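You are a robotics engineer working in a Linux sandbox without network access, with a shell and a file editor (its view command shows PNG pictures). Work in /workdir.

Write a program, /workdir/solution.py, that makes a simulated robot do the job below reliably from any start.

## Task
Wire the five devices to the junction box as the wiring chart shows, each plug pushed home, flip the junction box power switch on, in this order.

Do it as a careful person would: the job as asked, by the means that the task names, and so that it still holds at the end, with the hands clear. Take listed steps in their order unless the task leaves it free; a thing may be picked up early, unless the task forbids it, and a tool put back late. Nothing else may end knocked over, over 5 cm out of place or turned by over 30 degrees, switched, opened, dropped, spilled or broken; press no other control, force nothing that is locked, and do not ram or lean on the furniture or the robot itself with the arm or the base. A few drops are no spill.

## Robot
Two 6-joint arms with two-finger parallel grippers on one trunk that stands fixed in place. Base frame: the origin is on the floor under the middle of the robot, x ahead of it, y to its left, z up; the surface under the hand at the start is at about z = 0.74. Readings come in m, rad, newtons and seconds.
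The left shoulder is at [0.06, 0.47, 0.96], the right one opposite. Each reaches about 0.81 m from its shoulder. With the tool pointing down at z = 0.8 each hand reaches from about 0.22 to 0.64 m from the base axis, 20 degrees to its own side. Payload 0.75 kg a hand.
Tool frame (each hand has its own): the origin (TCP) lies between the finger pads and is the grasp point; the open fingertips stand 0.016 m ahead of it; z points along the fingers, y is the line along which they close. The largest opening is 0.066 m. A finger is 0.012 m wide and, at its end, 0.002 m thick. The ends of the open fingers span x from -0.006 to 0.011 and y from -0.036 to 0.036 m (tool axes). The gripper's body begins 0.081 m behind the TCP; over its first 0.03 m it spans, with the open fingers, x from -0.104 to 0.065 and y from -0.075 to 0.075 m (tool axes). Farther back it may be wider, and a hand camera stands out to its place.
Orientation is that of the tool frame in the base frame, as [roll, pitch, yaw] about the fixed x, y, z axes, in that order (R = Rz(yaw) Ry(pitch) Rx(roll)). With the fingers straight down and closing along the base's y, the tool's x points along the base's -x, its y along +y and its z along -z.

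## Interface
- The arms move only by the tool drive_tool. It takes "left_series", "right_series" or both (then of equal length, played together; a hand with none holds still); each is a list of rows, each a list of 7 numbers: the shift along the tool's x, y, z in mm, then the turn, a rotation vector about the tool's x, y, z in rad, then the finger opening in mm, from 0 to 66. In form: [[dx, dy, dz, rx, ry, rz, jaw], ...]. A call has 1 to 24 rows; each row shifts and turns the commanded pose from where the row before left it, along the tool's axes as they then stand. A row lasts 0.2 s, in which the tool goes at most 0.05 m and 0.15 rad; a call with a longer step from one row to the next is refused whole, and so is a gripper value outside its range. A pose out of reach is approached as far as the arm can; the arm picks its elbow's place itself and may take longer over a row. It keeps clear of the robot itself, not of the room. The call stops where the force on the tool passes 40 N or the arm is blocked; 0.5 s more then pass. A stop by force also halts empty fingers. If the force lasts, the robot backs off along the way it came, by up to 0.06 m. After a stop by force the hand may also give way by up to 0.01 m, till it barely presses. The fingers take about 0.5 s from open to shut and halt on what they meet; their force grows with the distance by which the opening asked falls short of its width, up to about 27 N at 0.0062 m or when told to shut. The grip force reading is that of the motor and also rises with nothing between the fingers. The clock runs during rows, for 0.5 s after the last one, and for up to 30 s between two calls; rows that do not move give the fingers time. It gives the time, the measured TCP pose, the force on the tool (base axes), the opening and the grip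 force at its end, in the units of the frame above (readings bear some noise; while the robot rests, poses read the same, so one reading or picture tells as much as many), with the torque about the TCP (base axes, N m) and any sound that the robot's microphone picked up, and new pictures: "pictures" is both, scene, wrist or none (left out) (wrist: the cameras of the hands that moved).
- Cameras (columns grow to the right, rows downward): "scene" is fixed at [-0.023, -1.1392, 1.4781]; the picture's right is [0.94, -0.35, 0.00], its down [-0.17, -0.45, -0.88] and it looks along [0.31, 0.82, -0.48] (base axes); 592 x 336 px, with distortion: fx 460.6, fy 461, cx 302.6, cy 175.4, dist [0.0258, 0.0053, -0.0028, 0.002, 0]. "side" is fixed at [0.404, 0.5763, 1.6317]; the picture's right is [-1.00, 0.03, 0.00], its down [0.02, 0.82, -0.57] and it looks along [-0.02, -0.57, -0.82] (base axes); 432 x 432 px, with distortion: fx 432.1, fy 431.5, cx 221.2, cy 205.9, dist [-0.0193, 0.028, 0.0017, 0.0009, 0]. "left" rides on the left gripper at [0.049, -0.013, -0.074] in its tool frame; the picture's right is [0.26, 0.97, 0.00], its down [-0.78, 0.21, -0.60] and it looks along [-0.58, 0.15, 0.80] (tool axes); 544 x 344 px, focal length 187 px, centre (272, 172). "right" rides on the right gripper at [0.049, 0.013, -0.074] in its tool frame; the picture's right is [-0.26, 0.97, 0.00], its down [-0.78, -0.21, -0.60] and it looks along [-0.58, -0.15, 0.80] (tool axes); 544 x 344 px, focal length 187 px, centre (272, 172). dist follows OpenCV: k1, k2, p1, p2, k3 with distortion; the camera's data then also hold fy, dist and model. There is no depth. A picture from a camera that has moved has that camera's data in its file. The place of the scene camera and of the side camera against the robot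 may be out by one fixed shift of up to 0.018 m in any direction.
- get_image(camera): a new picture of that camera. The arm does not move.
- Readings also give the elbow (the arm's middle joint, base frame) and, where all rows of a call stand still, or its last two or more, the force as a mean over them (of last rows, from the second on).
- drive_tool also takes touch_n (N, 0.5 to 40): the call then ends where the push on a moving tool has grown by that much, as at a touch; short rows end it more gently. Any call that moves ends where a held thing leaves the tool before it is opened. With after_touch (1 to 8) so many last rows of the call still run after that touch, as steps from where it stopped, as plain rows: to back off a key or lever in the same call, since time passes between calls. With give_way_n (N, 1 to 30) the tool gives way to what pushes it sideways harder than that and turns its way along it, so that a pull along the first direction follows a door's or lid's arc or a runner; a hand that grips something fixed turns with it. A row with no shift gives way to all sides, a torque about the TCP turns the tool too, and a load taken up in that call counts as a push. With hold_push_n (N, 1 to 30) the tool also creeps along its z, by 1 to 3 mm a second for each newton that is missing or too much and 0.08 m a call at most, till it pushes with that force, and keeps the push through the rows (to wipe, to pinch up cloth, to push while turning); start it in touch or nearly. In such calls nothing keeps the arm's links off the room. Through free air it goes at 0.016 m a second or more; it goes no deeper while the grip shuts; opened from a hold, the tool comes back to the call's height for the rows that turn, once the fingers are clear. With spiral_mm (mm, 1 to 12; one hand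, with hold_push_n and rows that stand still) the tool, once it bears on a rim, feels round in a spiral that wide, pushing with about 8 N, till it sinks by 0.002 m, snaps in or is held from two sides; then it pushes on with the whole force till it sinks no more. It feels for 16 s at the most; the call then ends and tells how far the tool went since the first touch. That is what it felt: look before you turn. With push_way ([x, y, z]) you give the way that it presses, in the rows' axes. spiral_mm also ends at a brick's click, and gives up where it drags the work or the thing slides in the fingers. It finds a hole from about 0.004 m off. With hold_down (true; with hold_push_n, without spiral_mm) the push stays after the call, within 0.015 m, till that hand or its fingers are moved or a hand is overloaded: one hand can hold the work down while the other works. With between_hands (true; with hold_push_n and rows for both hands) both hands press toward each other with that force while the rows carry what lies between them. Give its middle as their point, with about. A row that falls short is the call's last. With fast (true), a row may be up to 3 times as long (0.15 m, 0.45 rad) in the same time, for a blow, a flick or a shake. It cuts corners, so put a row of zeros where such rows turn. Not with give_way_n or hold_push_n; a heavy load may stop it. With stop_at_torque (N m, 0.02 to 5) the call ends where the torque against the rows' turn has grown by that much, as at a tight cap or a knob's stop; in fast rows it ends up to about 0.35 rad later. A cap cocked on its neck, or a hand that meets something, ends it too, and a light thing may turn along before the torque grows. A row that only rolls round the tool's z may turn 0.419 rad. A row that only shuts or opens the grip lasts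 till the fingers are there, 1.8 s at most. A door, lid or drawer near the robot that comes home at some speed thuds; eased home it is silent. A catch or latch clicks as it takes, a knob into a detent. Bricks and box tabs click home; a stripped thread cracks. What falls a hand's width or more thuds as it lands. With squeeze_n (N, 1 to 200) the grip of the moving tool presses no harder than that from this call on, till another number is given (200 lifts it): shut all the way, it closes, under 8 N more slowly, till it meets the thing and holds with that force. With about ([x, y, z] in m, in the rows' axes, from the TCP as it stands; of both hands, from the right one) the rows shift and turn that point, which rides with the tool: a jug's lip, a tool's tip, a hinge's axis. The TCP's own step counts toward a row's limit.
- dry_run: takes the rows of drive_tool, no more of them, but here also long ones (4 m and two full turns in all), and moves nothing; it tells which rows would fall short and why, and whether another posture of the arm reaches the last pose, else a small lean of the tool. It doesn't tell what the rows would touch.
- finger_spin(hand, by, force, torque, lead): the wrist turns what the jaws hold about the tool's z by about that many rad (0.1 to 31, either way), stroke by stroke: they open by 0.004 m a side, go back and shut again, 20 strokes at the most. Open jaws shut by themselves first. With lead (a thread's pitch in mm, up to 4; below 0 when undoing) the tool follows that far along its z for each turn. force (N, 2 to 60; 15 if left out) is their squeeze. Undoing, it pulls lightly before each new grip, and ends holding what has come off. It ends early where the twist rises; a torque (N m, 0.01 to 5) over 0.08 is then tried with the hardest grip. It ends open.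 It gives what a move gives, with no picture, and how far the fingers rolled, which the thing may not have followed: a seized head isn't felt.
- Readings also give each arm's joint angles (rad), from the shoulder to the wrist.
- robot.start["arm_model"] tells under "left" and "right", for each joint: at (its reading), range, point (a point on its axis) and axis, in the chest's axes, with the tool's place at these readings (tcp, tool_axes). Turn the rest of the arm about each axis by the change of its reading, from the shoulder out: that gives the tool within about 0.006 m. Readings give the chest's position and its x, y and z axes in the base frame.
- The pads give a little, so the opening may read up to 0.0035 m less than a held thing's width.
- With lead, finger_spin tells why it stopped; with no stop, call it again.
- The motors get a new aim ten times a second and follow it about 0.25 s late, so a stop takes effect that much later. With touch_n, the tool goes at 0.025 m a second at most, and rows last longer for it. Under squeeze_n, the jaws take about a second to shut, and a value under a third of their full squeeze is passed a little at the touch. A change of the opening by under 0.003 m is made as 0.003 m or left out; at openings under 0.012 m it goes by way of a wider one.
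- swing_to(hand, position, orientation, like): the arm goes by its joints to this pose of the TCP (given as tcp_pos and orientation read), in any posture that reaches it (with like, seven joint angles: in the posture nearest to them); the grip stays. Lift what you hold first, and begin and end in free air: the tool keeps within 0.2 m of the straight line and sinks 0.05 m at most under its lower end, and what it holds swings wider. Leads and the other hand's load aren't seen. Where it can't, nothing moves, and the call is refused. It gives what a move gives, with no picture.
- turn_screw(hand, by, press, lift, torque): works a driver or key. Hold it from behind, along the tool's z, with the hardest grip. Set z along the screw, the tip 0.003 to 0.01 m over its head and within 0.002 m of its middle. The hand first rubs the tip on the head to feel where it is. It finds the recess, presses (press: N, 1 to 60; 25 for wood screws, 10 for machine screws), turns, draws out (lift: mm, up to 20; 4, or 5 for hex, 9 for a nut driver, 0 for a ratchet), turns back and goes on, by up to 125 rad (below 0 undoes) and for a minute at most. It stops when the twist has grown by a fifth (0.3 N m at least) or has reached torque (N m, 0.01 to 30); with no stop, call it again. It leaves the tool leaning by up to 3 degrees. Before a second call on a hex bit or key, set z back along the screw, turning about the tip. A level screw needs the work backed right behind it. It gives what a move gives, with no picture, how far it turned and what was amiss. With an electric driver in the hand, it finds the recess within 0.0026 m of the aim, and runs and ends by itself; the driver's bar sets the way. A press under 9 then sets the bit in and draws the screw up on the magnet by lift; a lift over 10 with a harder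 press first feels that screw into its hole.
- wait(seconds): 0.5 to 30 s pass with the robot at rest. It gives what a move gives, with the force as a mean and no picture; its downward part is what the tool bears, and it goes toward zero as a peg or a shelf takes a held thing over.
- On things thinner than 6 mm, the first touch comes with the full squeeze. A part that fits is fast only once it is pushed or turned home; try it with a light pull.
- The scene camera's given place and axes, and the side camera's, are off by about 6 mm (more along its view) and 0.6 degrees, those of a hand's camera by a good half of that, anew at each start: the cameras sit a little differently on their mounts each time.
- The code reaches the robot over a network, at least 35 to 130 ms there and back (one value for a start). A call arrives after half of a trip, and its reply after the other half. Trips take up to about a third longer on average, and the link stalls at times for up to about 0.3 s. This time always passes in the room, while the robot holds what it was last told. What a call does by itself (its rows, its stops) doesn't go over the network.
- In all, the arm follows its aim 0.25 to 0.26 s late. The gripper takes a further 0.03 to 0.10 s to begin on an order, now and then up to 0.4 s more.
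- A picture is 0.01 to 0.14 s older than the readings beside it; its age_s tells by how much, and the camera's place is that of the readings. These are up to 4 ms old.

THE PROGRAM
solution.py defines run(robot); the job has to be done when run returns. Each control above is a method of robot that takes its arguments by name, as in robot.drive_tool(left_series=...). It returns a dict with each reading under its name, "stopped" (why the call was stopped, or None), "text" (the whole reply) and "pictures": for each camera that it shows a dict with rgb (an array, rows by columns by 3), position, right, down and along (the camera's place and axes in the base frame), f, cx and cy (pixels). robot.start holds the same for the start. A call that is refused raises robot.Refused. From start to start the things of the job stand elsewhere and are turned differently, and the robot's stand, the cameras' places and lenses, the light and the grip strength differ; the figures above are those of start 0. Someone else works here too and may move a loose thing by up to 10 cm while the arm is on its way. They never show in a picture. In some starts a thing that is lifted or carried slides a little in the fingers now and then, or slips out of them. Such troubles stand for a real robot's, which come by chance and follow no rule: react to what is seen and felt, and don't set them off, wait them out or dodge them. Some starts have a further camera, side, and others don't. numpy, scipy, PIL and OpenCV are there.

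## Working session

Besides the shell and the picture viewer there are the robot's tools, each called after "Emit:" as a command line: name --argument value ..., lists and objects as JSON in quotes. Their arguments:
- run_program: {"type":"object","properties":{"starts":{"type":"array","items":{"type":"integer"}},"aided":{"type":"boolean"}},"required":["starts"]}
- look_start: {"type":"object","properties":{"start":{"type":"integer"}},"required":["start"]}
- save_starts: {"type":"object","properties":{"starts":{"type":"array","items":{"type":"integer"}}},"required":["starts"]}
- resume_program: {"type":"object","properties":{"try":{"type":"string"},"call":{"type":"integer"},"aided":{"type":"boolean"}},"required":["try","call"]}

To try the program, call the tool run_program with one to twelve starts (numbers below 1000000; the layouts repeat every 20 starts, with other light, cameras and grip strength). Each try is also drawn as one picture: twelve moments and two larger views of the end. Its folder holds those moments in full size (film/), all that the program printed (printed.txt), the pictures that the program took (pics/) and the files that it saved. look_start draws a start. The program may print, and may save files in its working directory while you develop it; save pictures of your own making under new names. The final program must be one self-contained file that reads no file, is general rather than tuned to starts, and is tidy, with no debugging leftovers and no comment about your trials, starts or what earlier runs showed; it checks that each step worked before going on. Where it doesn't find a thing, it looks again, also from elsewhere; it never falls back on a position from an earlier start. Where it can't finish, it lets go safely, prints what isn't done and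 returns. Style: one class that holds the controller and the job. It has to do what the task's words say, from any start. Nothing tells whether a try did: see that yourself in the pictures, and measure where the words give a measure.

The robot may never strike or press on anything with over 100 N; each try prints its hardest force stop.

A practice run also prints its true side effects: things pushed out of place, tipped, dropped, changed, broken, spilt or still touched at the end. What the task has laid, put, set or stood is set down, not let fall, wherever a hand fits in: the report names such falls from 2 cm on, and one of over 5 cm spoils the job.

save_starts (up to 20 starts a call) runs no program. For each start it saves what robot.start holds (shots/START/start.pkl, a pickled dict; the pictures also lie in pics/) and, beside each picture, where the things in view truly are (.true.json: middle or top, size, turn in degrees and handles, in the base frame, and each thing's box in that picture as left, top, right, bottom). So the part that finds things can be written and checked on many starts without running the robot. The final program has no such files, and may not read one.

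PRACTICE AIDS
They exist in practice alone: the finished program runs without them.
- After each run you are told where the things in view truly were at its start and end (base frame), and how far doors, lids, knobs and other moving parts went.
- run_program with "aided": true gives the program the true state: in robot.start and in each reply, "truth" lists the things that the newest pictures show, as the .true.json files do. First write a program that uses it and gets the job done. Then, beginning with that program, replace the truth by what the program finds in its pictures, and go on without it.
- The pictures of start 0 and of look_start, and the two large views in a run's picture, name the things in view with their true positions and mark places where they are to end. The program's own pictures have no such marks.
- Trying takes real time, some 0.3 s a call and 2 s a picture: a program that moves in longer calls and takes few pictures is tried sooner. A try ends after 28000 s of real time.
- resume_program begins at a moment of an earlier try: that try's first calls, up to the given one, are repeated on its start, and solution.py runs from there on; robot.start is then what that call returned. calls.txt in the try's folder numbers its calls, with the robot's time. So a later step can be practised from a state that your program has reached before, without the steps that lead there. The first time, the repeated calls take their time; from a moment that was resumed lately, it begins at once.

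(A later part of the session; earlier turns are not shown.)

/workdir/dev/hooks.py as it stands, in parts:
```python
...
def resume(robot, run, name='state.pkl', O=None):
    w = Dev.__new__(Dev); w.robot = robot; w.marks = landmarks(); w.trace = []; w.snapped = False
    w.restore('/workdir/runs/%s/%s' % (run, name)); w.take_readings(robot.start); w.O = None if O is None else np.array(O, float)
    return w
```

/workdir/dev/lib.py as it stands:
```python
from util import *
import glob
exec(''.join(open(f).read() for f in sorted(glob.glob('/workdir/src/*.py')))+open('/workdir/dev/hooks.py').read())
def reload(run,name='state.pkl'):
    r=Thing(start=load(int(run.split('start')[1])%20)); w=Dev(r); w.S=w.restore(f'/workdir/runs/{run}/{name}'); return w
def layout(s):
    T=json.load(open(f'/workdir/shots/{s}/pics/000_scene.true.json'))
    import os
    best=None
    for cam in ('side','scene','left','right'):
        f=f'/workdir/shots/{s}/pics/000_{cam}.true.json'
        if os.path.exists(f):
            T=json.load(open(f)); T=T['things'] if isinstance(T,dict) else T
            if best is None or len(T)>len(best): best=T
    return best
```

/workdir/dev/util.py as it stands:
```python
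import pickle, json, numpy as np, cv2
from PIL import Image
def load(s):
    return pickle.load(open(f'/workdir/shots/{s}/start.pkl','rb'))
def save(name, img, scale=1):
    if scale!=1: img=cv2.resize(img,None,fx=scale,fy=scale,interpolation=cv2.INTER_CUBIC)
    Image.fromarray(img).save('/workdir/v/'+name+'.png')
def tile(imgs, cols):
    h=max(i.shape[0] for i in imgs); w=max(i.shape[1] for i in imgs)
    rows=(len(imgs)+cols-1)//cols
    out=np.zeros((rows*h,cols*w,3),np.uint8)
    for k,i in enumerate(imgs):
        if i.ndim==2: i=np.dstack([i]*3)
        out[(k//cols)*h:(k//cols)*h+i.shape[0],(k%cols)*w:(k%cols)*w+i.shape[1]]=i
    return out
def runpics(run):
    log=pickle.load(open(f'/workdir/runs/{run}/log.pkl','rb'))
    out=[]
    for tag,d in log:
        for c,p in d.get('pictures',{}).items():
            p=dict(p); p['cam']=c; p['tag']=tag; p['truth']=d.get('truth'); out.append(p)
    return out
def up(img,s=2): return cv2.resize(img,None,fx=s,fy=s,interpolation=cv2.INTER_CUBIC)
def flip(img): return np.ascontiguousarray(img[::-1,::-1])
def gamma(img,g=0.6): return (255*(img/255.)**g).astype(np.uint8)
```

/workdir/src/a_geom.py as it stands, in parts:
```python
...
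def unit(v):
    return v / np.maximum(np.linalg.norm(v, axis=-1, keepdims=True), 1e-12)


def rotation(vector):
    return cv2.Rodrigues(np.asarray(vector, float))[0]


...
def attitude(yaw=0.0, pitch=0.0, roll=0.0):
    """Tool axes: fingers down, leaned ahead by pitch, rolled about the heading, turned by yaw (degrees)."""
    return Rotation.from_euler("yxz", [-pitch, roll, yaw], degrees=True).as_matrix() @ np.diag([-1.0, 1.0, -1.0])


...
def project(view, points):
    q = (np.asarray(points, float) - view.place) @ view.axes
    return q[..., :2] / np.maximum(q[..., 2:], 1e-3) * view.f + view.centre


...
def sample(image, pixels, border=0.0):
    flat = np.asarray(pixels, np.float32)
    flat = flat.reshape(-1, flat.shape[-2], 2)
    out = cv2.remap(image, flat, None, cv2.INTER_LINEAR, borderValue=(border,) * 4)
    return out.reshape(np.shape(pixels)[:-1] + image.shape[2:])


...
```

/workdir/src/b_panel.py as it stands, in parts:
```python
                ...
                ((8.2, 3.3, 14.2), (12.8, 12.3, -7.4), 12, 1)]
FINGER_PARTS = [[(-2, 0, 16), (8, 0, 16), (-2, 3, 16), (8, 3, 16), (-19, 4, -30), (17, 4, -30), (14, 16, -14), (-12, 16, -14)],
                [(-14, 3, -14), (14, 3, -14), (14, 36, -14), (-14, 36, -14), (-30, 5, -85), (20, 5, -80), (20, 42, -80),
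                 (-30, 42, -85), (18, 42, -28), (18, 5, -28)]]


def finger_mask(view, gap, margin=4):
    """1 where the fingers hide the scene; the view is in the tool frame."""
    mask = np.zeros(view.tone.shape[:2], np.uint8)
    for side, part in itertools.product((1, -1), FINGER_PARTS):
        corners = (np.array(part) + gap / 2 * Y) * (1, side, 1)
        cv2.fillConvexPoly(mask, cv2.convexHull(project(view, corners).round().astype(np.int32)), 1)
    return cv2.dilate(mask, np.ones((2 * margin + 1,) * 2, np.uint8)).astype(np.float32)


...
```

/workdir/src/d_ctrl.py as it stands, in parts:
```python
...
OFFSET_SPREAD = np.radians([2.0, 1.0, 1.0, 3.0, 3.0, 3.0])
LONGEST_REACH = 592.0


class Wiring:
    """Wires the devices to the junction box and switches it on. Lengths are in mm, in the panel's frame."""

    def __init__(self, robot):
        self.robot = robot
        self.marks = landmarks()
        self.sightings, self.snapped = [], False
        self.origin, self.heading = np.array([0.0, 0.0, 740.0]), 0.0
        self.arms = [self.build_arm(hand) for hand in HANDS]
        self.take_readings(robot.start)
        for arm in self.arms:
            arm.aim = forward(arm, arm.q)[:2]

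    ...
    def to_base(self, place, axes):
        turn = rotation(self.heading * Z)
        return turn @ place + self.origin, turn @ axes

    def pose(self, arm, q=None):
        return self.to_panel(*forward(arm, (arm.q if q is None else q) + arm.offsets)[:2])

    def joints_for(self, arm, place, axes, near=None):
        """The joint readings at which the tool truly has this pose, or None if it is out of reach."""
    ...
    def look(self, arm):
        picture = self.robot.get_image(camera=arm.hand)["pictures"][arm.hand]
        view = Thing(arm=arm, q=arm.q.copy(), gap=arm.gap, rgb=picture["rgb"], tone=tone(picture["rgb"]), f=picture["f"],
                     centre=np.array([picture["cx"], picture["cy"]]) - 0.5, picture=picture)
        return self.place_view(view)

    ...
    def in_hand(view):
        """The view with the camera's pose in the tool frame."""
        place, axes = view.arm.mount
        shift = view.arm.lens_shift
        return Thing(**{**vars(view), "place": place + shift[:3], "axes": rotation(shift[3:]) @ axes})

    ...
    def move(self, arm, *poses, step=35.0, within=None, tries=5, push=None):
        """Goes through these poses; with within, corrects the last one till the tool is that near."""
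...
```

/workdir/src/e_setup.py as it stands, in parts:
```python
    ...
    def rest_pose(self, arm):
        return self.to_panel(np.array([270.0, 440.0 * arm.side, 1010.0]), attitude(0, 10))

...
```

```bash
cd /workdir; cut -c1-250 runs/015_start0/printed.txt | head -48
```

```text
True
marks [12, 19, 11, 6, 3, 2, 6, 20, 18, 11, 6, 3, 3, 6] [0.23 0.58 0.88] [468.98 -48.54 738.8 ] 0.47
  left [-0.85 -0.04  0.16  1.24  1.28 -2.01] [ 48.39 -14.58 -73.88] [ 0.07 -0.32 -0.25 -1.8  -0.13  1.05]
  right [ 2.18  0.39 -0.23 -4.82 -0.87  2.51] [ 47.03  19.55 -73.74] [ 0.31  0.35  0.04  1.61  1.84 -0.12]
calibrated at 35.7
X1 t 35.7 namespace(kind='y', place=array([-88.,  70.,   7.]), h=7.0, tilt=90, n=8) left 20 0 
  shut True t 43.0 [-93.11  69.46  18.61] [-20.06   0.18   7.34] F [-0.5  2.8  1.7] gap 12.200000000000001 None []
  hold [-1.78  0.   13.  ] [-87.  70.   7.] 7.0 90
  carried t 46.3 [-45.85  70.31  58.66] [-19.96  -0.1   -0.2 ] F [-1.6  3.8  0.8] gap 12.200000000000001 None []
  near 2 [-28.  -1.  -1.] 0.0 90
   0:[ 0.8 -1.2  0.3] F[-2.  4.  0.] 5:[ 4.2 -0.1 -0.1] F[-7.  3.  0.] 10:[9.5 0.3 0.1] F[-12.   3.   0.] SNAP None
  end [-15.   0.   0.] 1.0 91
cylinder switch t 55.5 namespace(kind='y', place=array([-65., -45.,   7.]), h=-1.0, tilt=90, n=9) right 20 0 
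  shut True t 64.7 [-69.41 -45.22  18.77] [-20.35   0.64  -1.17] F [-0.3 -0.4  1.6] gap 12.200000000000001 None []
  hold [-0.97  0.   12.92] [-64. -45.   7.] -1.0 90
  carried t 69.0 [ -44.18 -136.72   57.21] [-19.96   0.16   0.06] F [-0.8 -0.7  1.2] gap 12.200000000000001 None []
  near 5 [-28.    1.3   0. ] 0.0 90
   0:[ 0.6 -0.6 -1.5] F[-3. -1. -0.] 5:[ 2.  0. -1.] F[-6.  0. -2.] 10:[ 4.   0.1 -1.3] F[-10.   2.  -4.] 15:[ 4.8  0.2 -0.9] F[-13.   2.  -7.] 20:[ 9.3  0.6 -0.6] F[-20.  -0.  -2.] SNAP None
  end [-15.    0.3  -1. ] 0.0 92
gripper valve t 82.3 namespace(kind='b', place=array([-121.,  138.,    8.]), h=10.0, tilt=90, n=6) left 20 0 
  shut True t 90.9 [-126.41  136.93   19.79] [-20.16  -0.21  10.4 ] F [-0.5  0.8  1.4] gap 14.9 None []
  hold [-1.11  0.   12.96] [-121.  138.    8.] 11.0 90
  carried t 94.5 [-42.56 139.42  58.95] [-19.73  -0.03   0.01] F [-3.4  1.4  0.8] gap 14.9 None []
  near 2 [-28.   -0.3   0. ] 0.0 90
   0:[ 0.1  0.6 -0.2] F[-3.  0.  1.] 5:[ 2.2  0.3 -0.1] F[-6.  1.  0.] 10:[ 4.6  0.6 -0.2] F[-12.   3.   1.] 15:[ 7.8  0.8 -0.3] F[-14.   0.  -1.] 20:[10.3  1.  -0.3] F[-21.   2.  -1.] SNAP None
  end [-14.   -0.3   0. ] 0.0 90
X5 t 105.7 namespace(kind='b', place=array([-110.,  -43.,    9.]), h=-40.0, tilt=86, n=7) right 20 0 
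  shut True t 114.7 [-111.43  -37.59   22.1 ] [-20.11   0.33 -40.02] F [-1.9 -3.1  3. ] gap 15.299999999999999 None []
  hold [ 0.58  0.   13.73] [-108.  -40.    9.] -39.0 88
  carried t 120.5 [-41.28 -73.21  59.05] [-22.02  -0.17  -0.21] F [-2.2 -1.3  0.7] gap 15.100000000000001 None []
  near 1 [-28.   1.  -1.] 1.0 90
   0:[-0.2  0.1 -0.7] F[-2. -2.  0.] 5:[ 2.1 -0.2 -0.7] F[-6. -2. -0.] 10:[ 4.3  0.2 -0.9] F[-12.  -2.  -2.] 15:[ 5.5  0.2 -0.9] F[-15.  -1.  -2.] 20:[10.  -0.1  0.8] F[-17.   0.  -8.] SNAP None
  end [-14.   0.   0.] 0.0 89
X4 t 130.3 namespace(kind='b', place=array([-23., -13.,   8.]), h=-57.0, tilt=90, n=2) right 20 0 
  shut True t 136.2 [-27.56   5.4   30.56] [-19.32   2.48 -56.3 ] F [1.6 4.  6.7] gap 0.0 None []
  hold [-10.5    0.    27.34] [-21. -13.   8.] -63.0 90
  carried t 143.0 [-56.59 -38.32  66.47] [-19.81  -0.02   0.1 ] F [-1.7 -1.   0.8] gap 0.0 None []
  near 4 [-22.  19. -38.] -58.0 90
   0:[-2.3  1.4  0.3] F[-2. -2.  1.] 5:[ 9.8 -8.4  1.6] F[-2. -2.  0.] 10:[ 31.1 -14.2   5.9] F[-2. -1.  0.] 15:[ 35.7 -14.1   7.1] F[-28. -17.  16.] 20:[ 34.8 -15.8   6.6] F[-1. -2.  0.]  stopped in row 4 (right hand): the force on the tool passed i
  end [-22.  19. -38.] -58.0 90
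signal lamp t 156.8 namespace(kind='b', place=array([ -28., -159.,    8.]), h=-39.0, tilt=90, n=3) right 20 0 
  shut True t 162.6 [ -30.44 -130.52   35.16] [-20.35   3.46 -36.42] F [ 0.3  5.8 -0.4] gap 10.5 None ['stops so far: 1, the hardest at 42 N']
  hold [-3.96  0.   29.32] [ -29. -152.    8.] -45.0 90
  carried t 164.9 [ -34.35 -129.65   52.03] [-19.82   0.22 -34.44] F [ 2.4  1.7 -6.6] gap 9.5 stopped in row 1 (right hand): the arm was blocked; the commanded pose is now the measured one ['stops so far: 2, the hardest at 42 N', 'stopped in row 1 (r
  near 1 [-24.   54.5 -34. ] -46.0 75
   0:[-0.9 43.6 12.4] F[ 2. 18. -5.] 5:[ 2.8 43.  14. ] F[ 0. 18. -3.] 10:[11.8 43.3 17.5] F[ 0. 17. -2.] 15:[25.5 42.2 21.9] F[-2. 15. -3.] 20:[44.2 43.  26.9] F[-7. 14. -0.] 25:[42.6 45.7 26.8] F[ 0.  1. -2.]  stopped in row 9 (right hand): the for
  end [-77.  106.5 -22. ] -17.0 13
light barrier t 190.3 namespace(kind='y', place=array([-89., 416.,   7.]), h=23.0, tilt=90, n=0) left 20 0 
```

View /workdir/runs/015_start0/film.png

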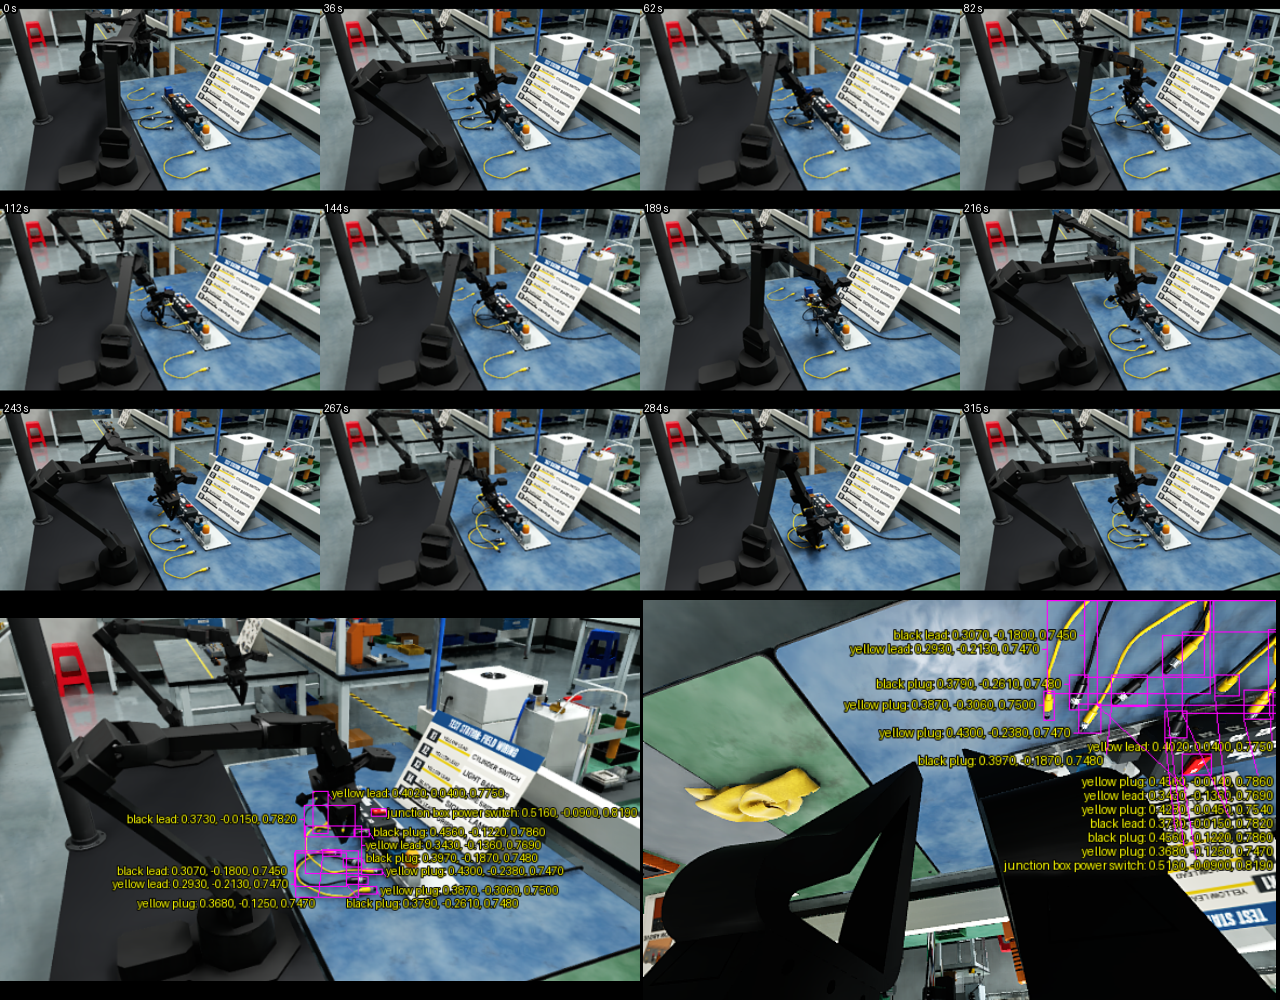

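```bash
cd /workdir/dev; stat -c '%y %n' ../runs/010_start*/printed.txt ../runs/010_start*/solution.py; cat > v3.py <<'EOF'
from lib import *
w=reload('015_start0'); V=w.views[16:]
print(len(w.views))
V=w.views[-20:]
save('a',tile([flip(v.rgb) for v in V[1::2][:8]],3))
save('b',tile([up(flip(gamma(v.rgb,0.7))[110:260,190:350],3) for v in V[0::2]],4))
EOF
python3 v3.py
```

```text
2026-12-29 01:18:14.065405795 +0000 ../runs/010_start1/printed.txt
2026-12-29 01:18:13.962869642 +0000 ../runs/010_start2/printed.txt
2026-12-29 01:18:05.483972247 +0000 ../runs/010_start3/printed.txt
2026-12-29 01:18:13.780689541 +0000 ../runs/010_start1/solution.py
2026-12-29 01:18:13.686650254 +0000 ../runs/010_start2/solution.py
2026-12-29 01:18:05.179782899 +0000 ../runs/010_start3/solution.py
36
```

View /workdir/v/a.png

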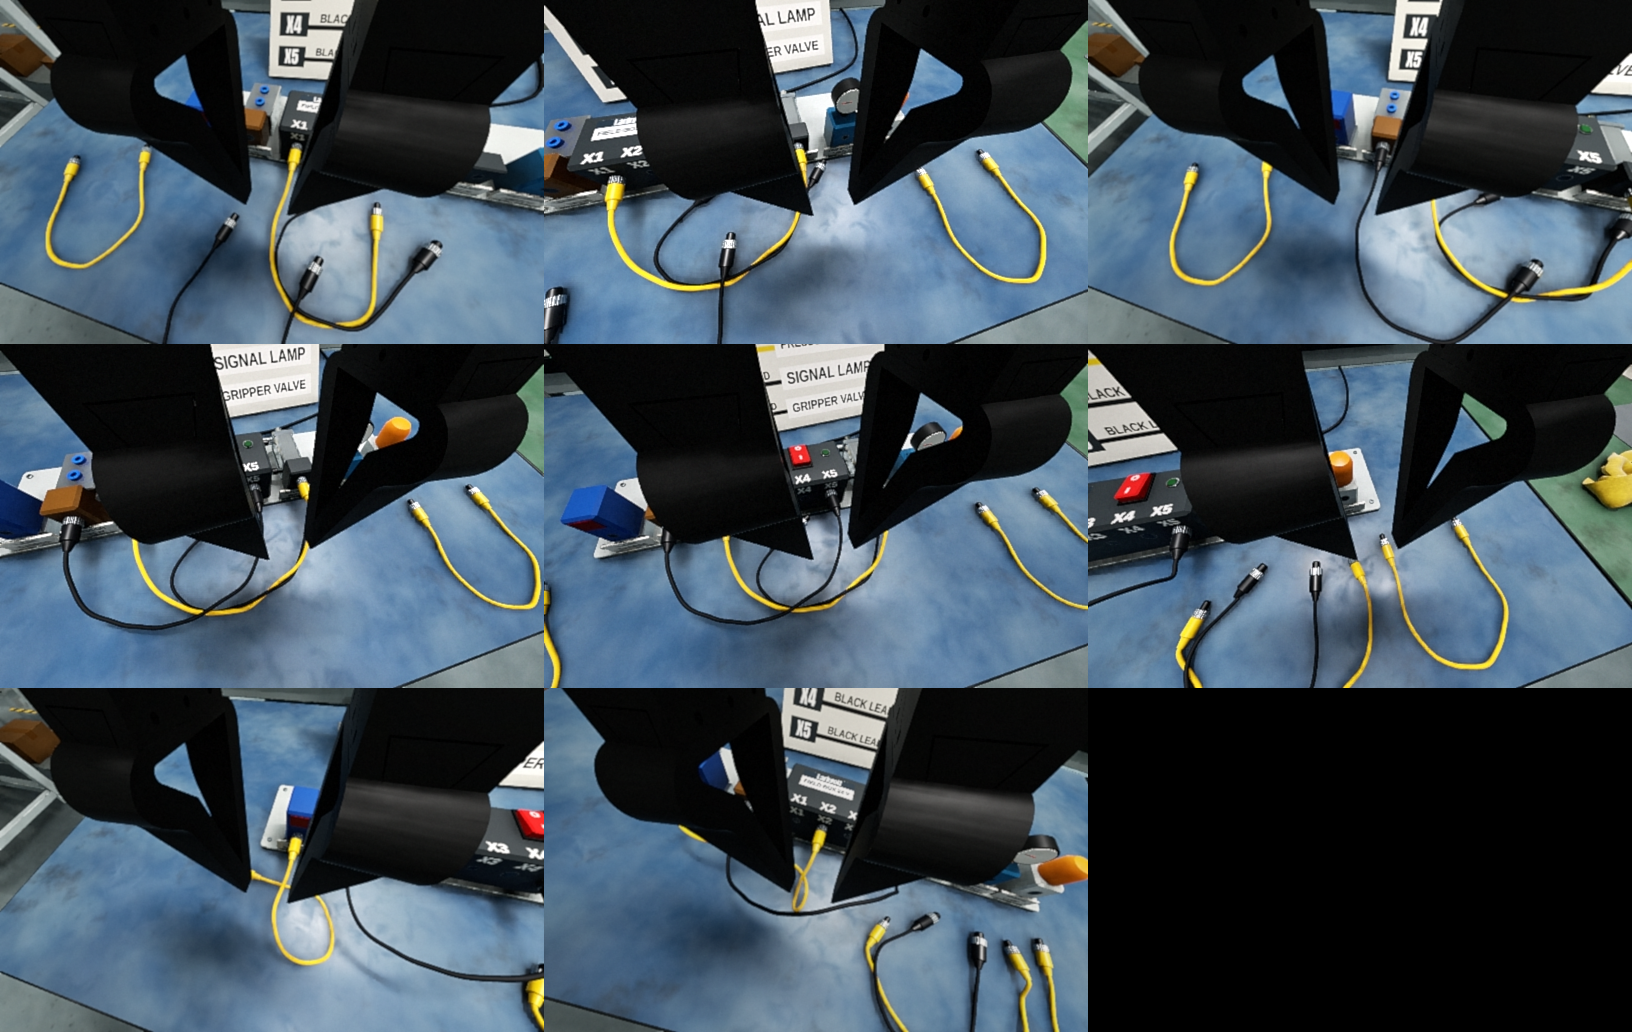

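View /workdir/v/b.png

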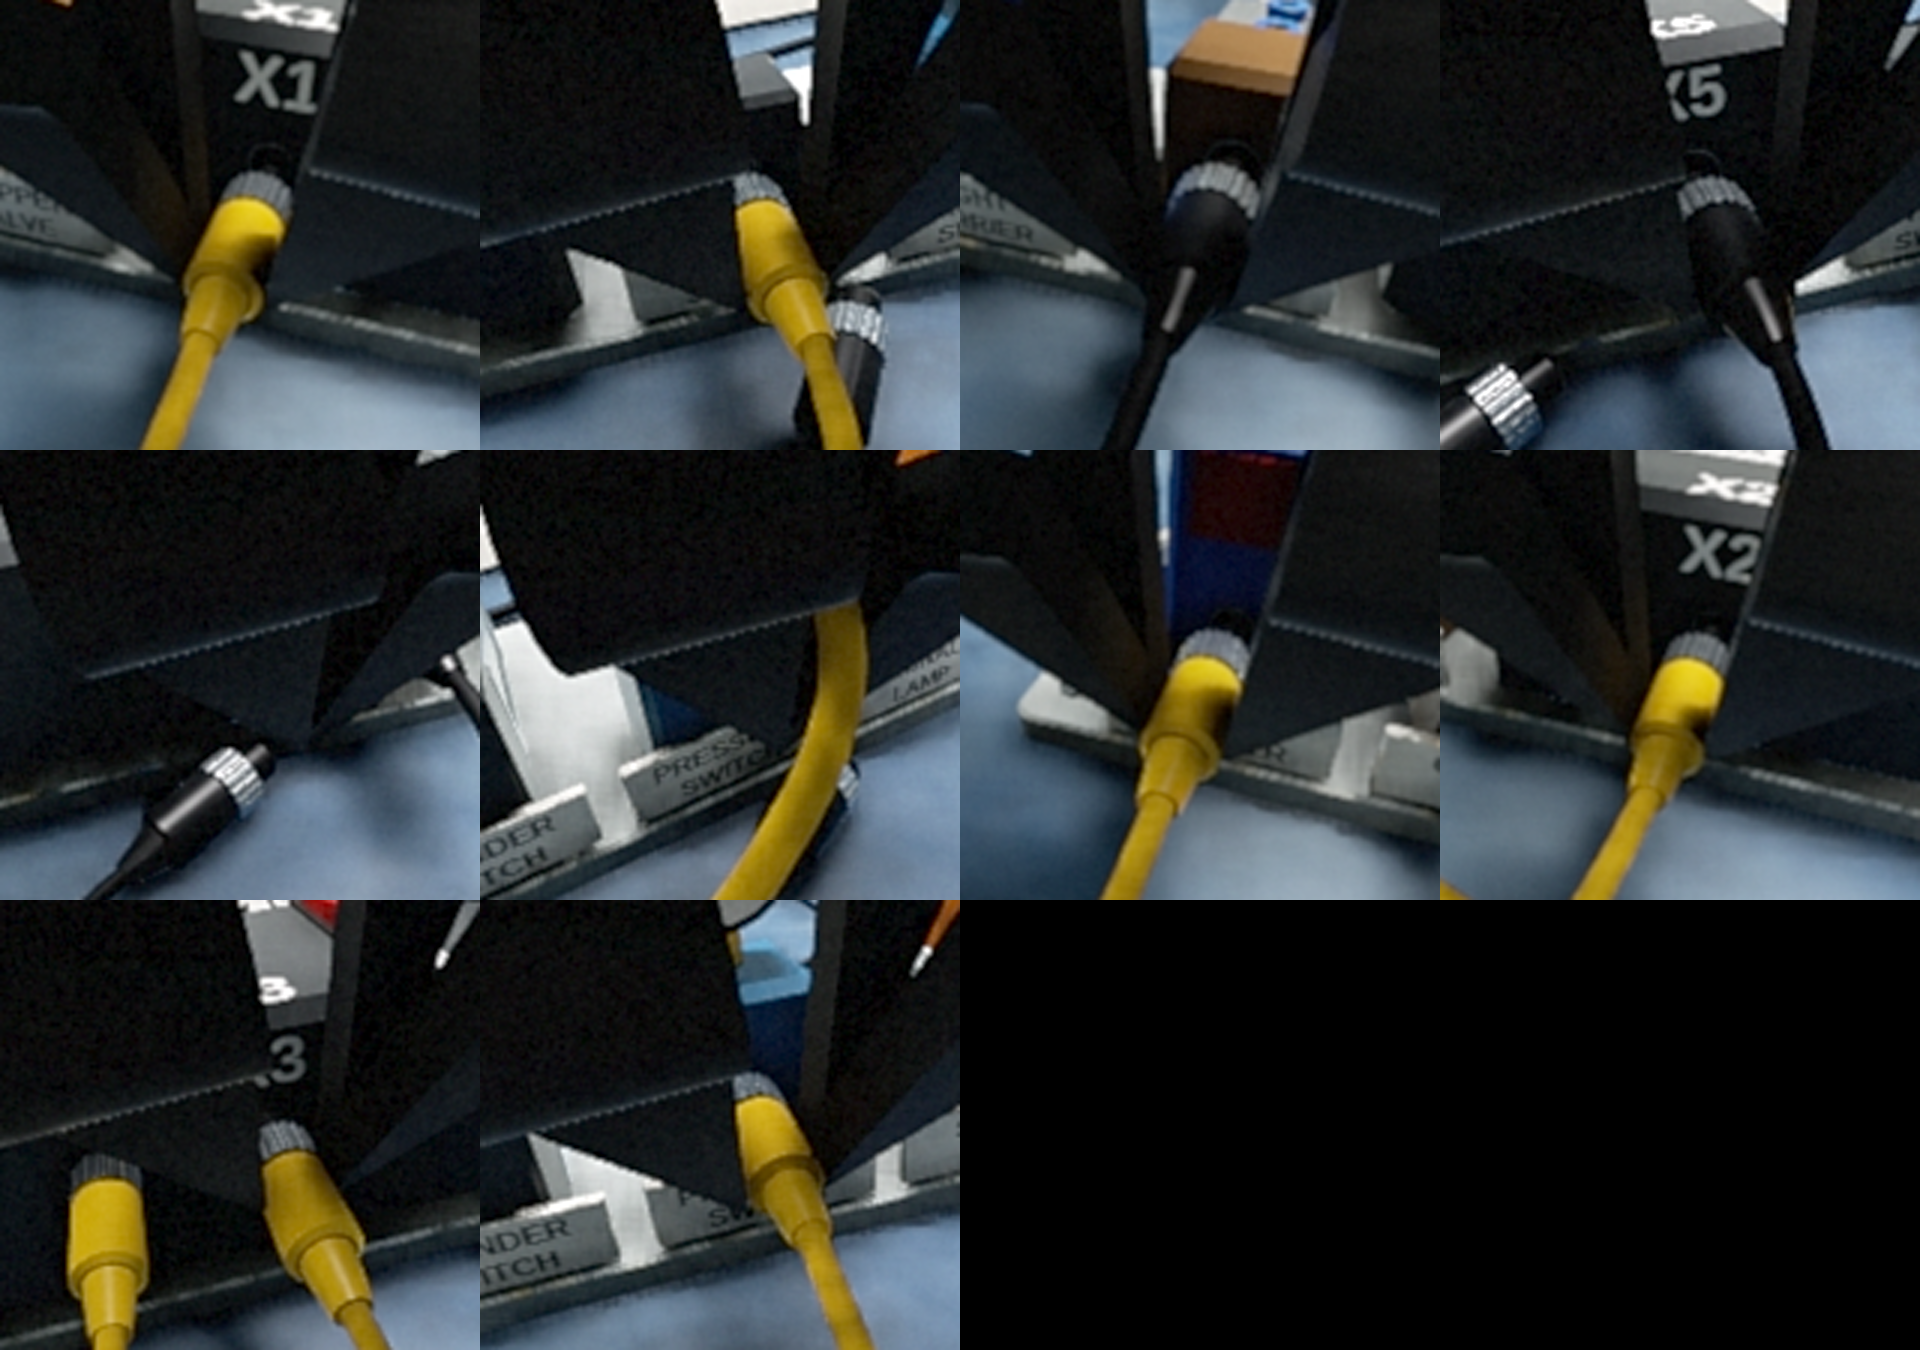

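```bash
cd /workdir; python3 - <<'EOF'
s=open('/workdir/src/b_panel.py').read()
i=s.index('FINGER_PARTS = '); j=s.index('def finger_mask')
s=s[:i]+'''FINGER_PARTS = [[(-2, 0, 16), (8, 0, 16), (-2, 3, 16), (8, 3, 16), (-19, 4, -30), (17, 4, -30), (14, 16, -14), (-12, 16, -14)],
                [(-14, 3, -14), (14, 3, -14), (14, 36, -14), (-14, 36, -14), (-30, 5, -85), (20, 5, -80), (20, 42, -80),
                 (-30, 42, -85), (18, 42, -28), (18, 5, -28)]]


'''+s[j:]
open('/workdir/src/b_panel.py','w').write(s)
EOF
cd dev; cat > v4.py <<'EOF'
from lib import *
w=reload('015_start0'); w2=reload('014_start0'); out=[]
import sys
P=[[(-2.5,0,16),(8.3,0,16),(-2.5,2.6,16),(8.3,2.6,16),(-21,5.5,-38),(15,5.5,-34),(-21,26,-38),(15,24,-30),(11,15,-10),(-12,15,-10)],
   [(15,5.5,-34),(23,6,-44),(23.5,7,-52),(19,7,-57),(15,25,-34),(23,28,-44),(23.5,29,-52),(19,29,-57),(-30,7,-54),(-30,29,-54),(-21,5.5,-38),(-21,26,-38)],
   [(19,7,-57),(19,32,-57),(-24,7,-57),(-24,32,-57),(14,7,-78),(14,32,-78),(-24,7,-78),(-24,32,-78)]]
for ww,v in ((w2,w2.views[1]),(w2,w2.views[5]),(w,w.views[-20]),(w,w.views[-19]),(w,w.views[-18]),(w,w.views[-17])):
    h=ww.in_hand(v); im=up(gamma(v.rgb,0.5),1.6).copy()
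    for side,part in itertools.product((1,-1),P):
        c=(np.array(part)+v.gap/2*Y)*(1,side,1)
        cv2.polylines(im,[cv2.convexHull((project(h,c)*1.6).round().astype(np.int32))],True,(255,0,0),1)
    out.append(flip(im))
save('a',tile(out,2))
EOF
python3 v4.py
```

```text
(no output)
```

View /workdir/v/a.png

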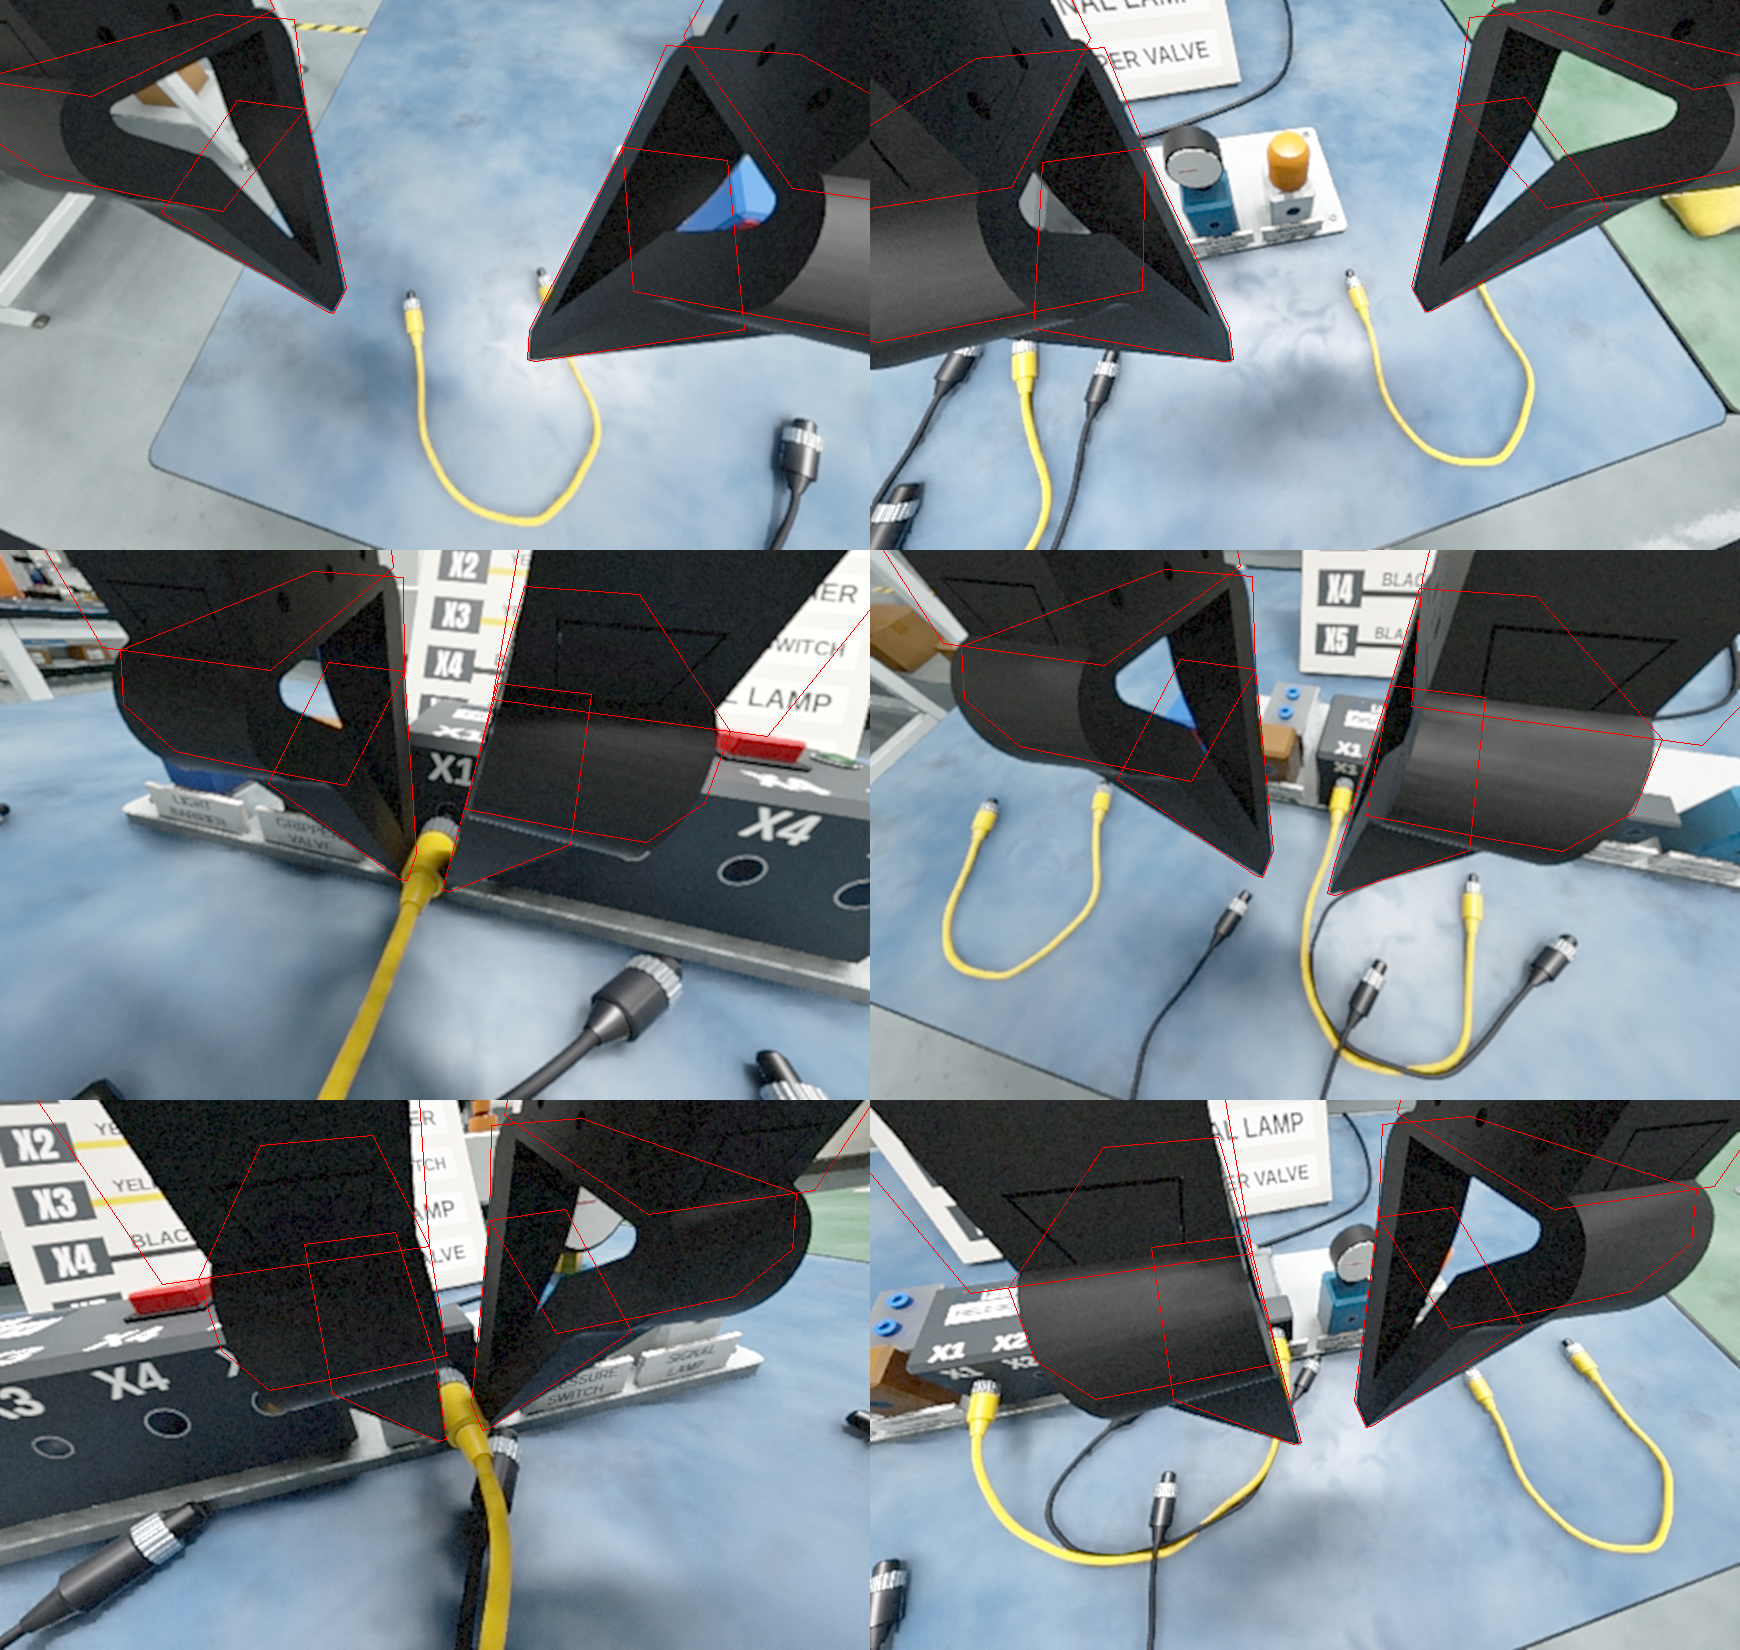

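```bash
cd /workdir; python3 - <<'EOF'
s=open('/workdir/src/b_panel.py').read()
i=s.index('FINGER_PARTS = '); j=s.index('def finger_mask')
s=s[:i]+'''# Its parts, each a hull of stations: x, z, and the inner and outer y.
FINGER_PARTS = [[(-2.3, 16, 0, 2.6), (8.3, 16, 0, 2.6), (11, -10, 3, 15), (15, -31, 5.5, 24), (-21, -38, 5.5, 26)],
                [(16.5, -32, 5.5, 26.5), (24.5, -43, 6.5, 29.5), (25, -52, 7, 30), (20, -57, 7, 30), (-30, -54, 7, 30),
                 (-21, -38, 5.5, 26)],
                [(19, -57, 7, 30), (-24, -57, 7, 30), (12, -78, 7, 30), (-24, -78, 7, 30)]]


def finger_corners(part, side, gap):
    return np.array([(x, side * (gap / 2 + y), z) for x, z, *across in part for y in across])


'''+s[j:]
s=s.replace('''        corners = (np.array(part) + gap / 2 * Y) * (1, side, 1)
        cv2.fillConvexPoly(mask, cv2.convexHull(project(view, corners).round().astype(np.int32)), 1)''','''        corners = project(view, finger_corners(part, side, gap))
        cv2.fillConvexPoly(mask, cv2.convexHull(corners.round().astype(np.int32)), 1)''')
open('/workdir/src/b_panel.py','w').write(s)
EOF
cat > src/f_survey.py <<'EOF'

    # ------------------------------------------------------------ looking over the bench

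    def take_over(self, arm):
        """Sends the other arm out of the way."""
        for other in self.arms:
            if other is not arm and np.linalg.norm(self.pose(other)[0] - self.rest_pose(other)[0]) > 30:
                self.travel(other, *self.rest_pose(other))

    def travel(self, arm, place, axes):
        """Takes an empty hand to this pose above everything on the bench."""
        here, now = self.pose(arm)
        height = max(TRAVEL_HEIGHT, min(here[2], place[2]))
        poses = [(np.r_[p[:2], height], r) for p, r in ((here, now), (place, axes)) if p[2] < height - 5]
        poses.insert(len(poses), (place, axes))
        return self.move(arm, *poses)

    def lookouts(self):
        """Poses that look down on the bench, each with the cells that it shows well."""
        found = []
        for arm in self.arms:
            view = self.in_hand(next(v for v, _, _ in self.sightings if v.arm is arm))
            blind = finger_mask(view, 66.0, 14)
            blind[:14] = blind[-14:] = blind[:, :14] = blind[:, -14:] = 1
            for x, y, z, pitch in itertools.product((-190, -130, -70, -10), range(-480, 481, 60), (170, 230), (-25, -12, 0)):
                place, axes = np.array([x, y, z], float), attitude(0, pitch) @ rotation(-np.radians(15) * arm.side * Z)
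                if self.joints_for(arm, place, axes) is not None:
                    there = Thing(**{**vars(view), "place": place + axes @ view.place, "axes": axes @ view.axes})
                    steep = unit(there.place - BENCH_CELLS)[:, 2] > 0.72
                    shown = steep & (sample(blind, project(there, BENCH_CELLS), 1.0) < 0.5)
                    found.append(Thing(arm=arm, pose=(place, axes), shown=shown))
        return found

    def survey(self, wanted, share=0.97):
        """Takes as few pictures as show the wanted cells of the bench; gives their views."""
        self.posts = self.posts or self.lookouts()
        left = wanted & np.any([post.shown for post in self.posts], axis=0)
        chosen, enough = [], (1 - share) * left.sum()
        while left.sum() > enough:
            chosen.append(max(self.posts, key=lambda post: (post.shown & left).sum()))
            left &= ~chosen[-1].shown
        views = []
        for arm in sorted(self.arms, key=lambda a: a.side * self.to_base(*self.pose(a))[0][1]):
            for post in sorted((p for p in chosen if p.arm is arm), key=lambda p: -arm.side * p.pose[0][1]):
                self.take_over(arm)
                arm.jaw = 66.0
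                self.travel(arm, *post.pose)
                views.append(self.look(arm))
        return views
EOF
python3 - <<'EOF'
s=open('/workdir/src/d_ctrl.py').read()
s=s.replace("LONGEST_REACH = 592.0\n","""LONGEST_REACH = 592.0
TRAVEL_HEIGHT = 135.0
BENCH_CELLS = np.array([(x, y, 7.0) for x in range(-280, 121, 10) for y in range(-520, 521, 10)
                        if x < -15 or not -335 < y < 275])
""")
s=s.replace("self.sightings, self.snapped = [], False","self.sightings, self.posts, self.snapped = [], [], False")
open('/workdir/src/d_ctrl.py','w').write(s)
s=open('/workdir/dev/hooks.py').read()
s=s.replace("w.snapped = False\n","w.snapped = False; w.posts = []\n")
open('/workdir/dev/hooks.py','w').write(s)
EOF
cd dev; cat > t3.py <<'EOF'
from lib import *
w=reload('015_start0'); t=time.time()
for o in ((470,-50),(520,150)):
  w.origin[:2]=o
  for arm in w.arms: arm.q=w.joints_for(arm,*w.rest_pose(arm))
  P=w.lookouts(); print(len(P),time.time()-t)
  left=np.any([p.shown for p in P],0); n=left.sum(); print(n,len(left))
  while left.sum()>0.03*n:
    b=max(P,key=lambda p:(p.shown&left).sum()); left&=~b.shown; print(b.arm.hand,b.pose[0],np.degrees(np.arcsin(b.pose[1][0,2])).round(),b.pose[1]@b.arm.mount[1][:,0],left.sum())
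EOF
python3 t3.py
```

```text
378 0.4521145820617676
3451 3451
left [-70. 300. 230.] -25.0 [-0.45  0.87  0.22] 2278
right [ -70. -300.  230.] -25.0 [ 0.45  0.87 -0.2 ] 1161
right [-130.    0.  230.] -25.0 [ 0.45  0.87 -0.2 ] 586
left [-190.  300.  230.] -25.0 [-0.45  0.87  0.22] 359
right [ -70. -420.  170.] -25.0 [ 0.45  0.87 -0.2 ] 193
right [-130.  -60.  230.] 0.0 [0.49 0.87 0.  ] 100
336 0.8759691715240479
3451 3451
left [-70. 300. 230.] -25.0 [-0.45  0.87  0.22] 2278
right [-130. -300.  230.] -25.0 [ 0.45  0.87 -0.2 ] 1169
left [-130.    0.  230.] -25.0 [-0.45  0.87  0.22] 582
right [ -70. -360.  230.] -12.0 [ 0.48  0.87 -0.1 ] 339
left [-70. 420. 230.] -25.0 [-0.45  0.87  0.22] 155
left [-70. 120. 230.] -25.0 [-0.45  0.87  0.22] 65
```

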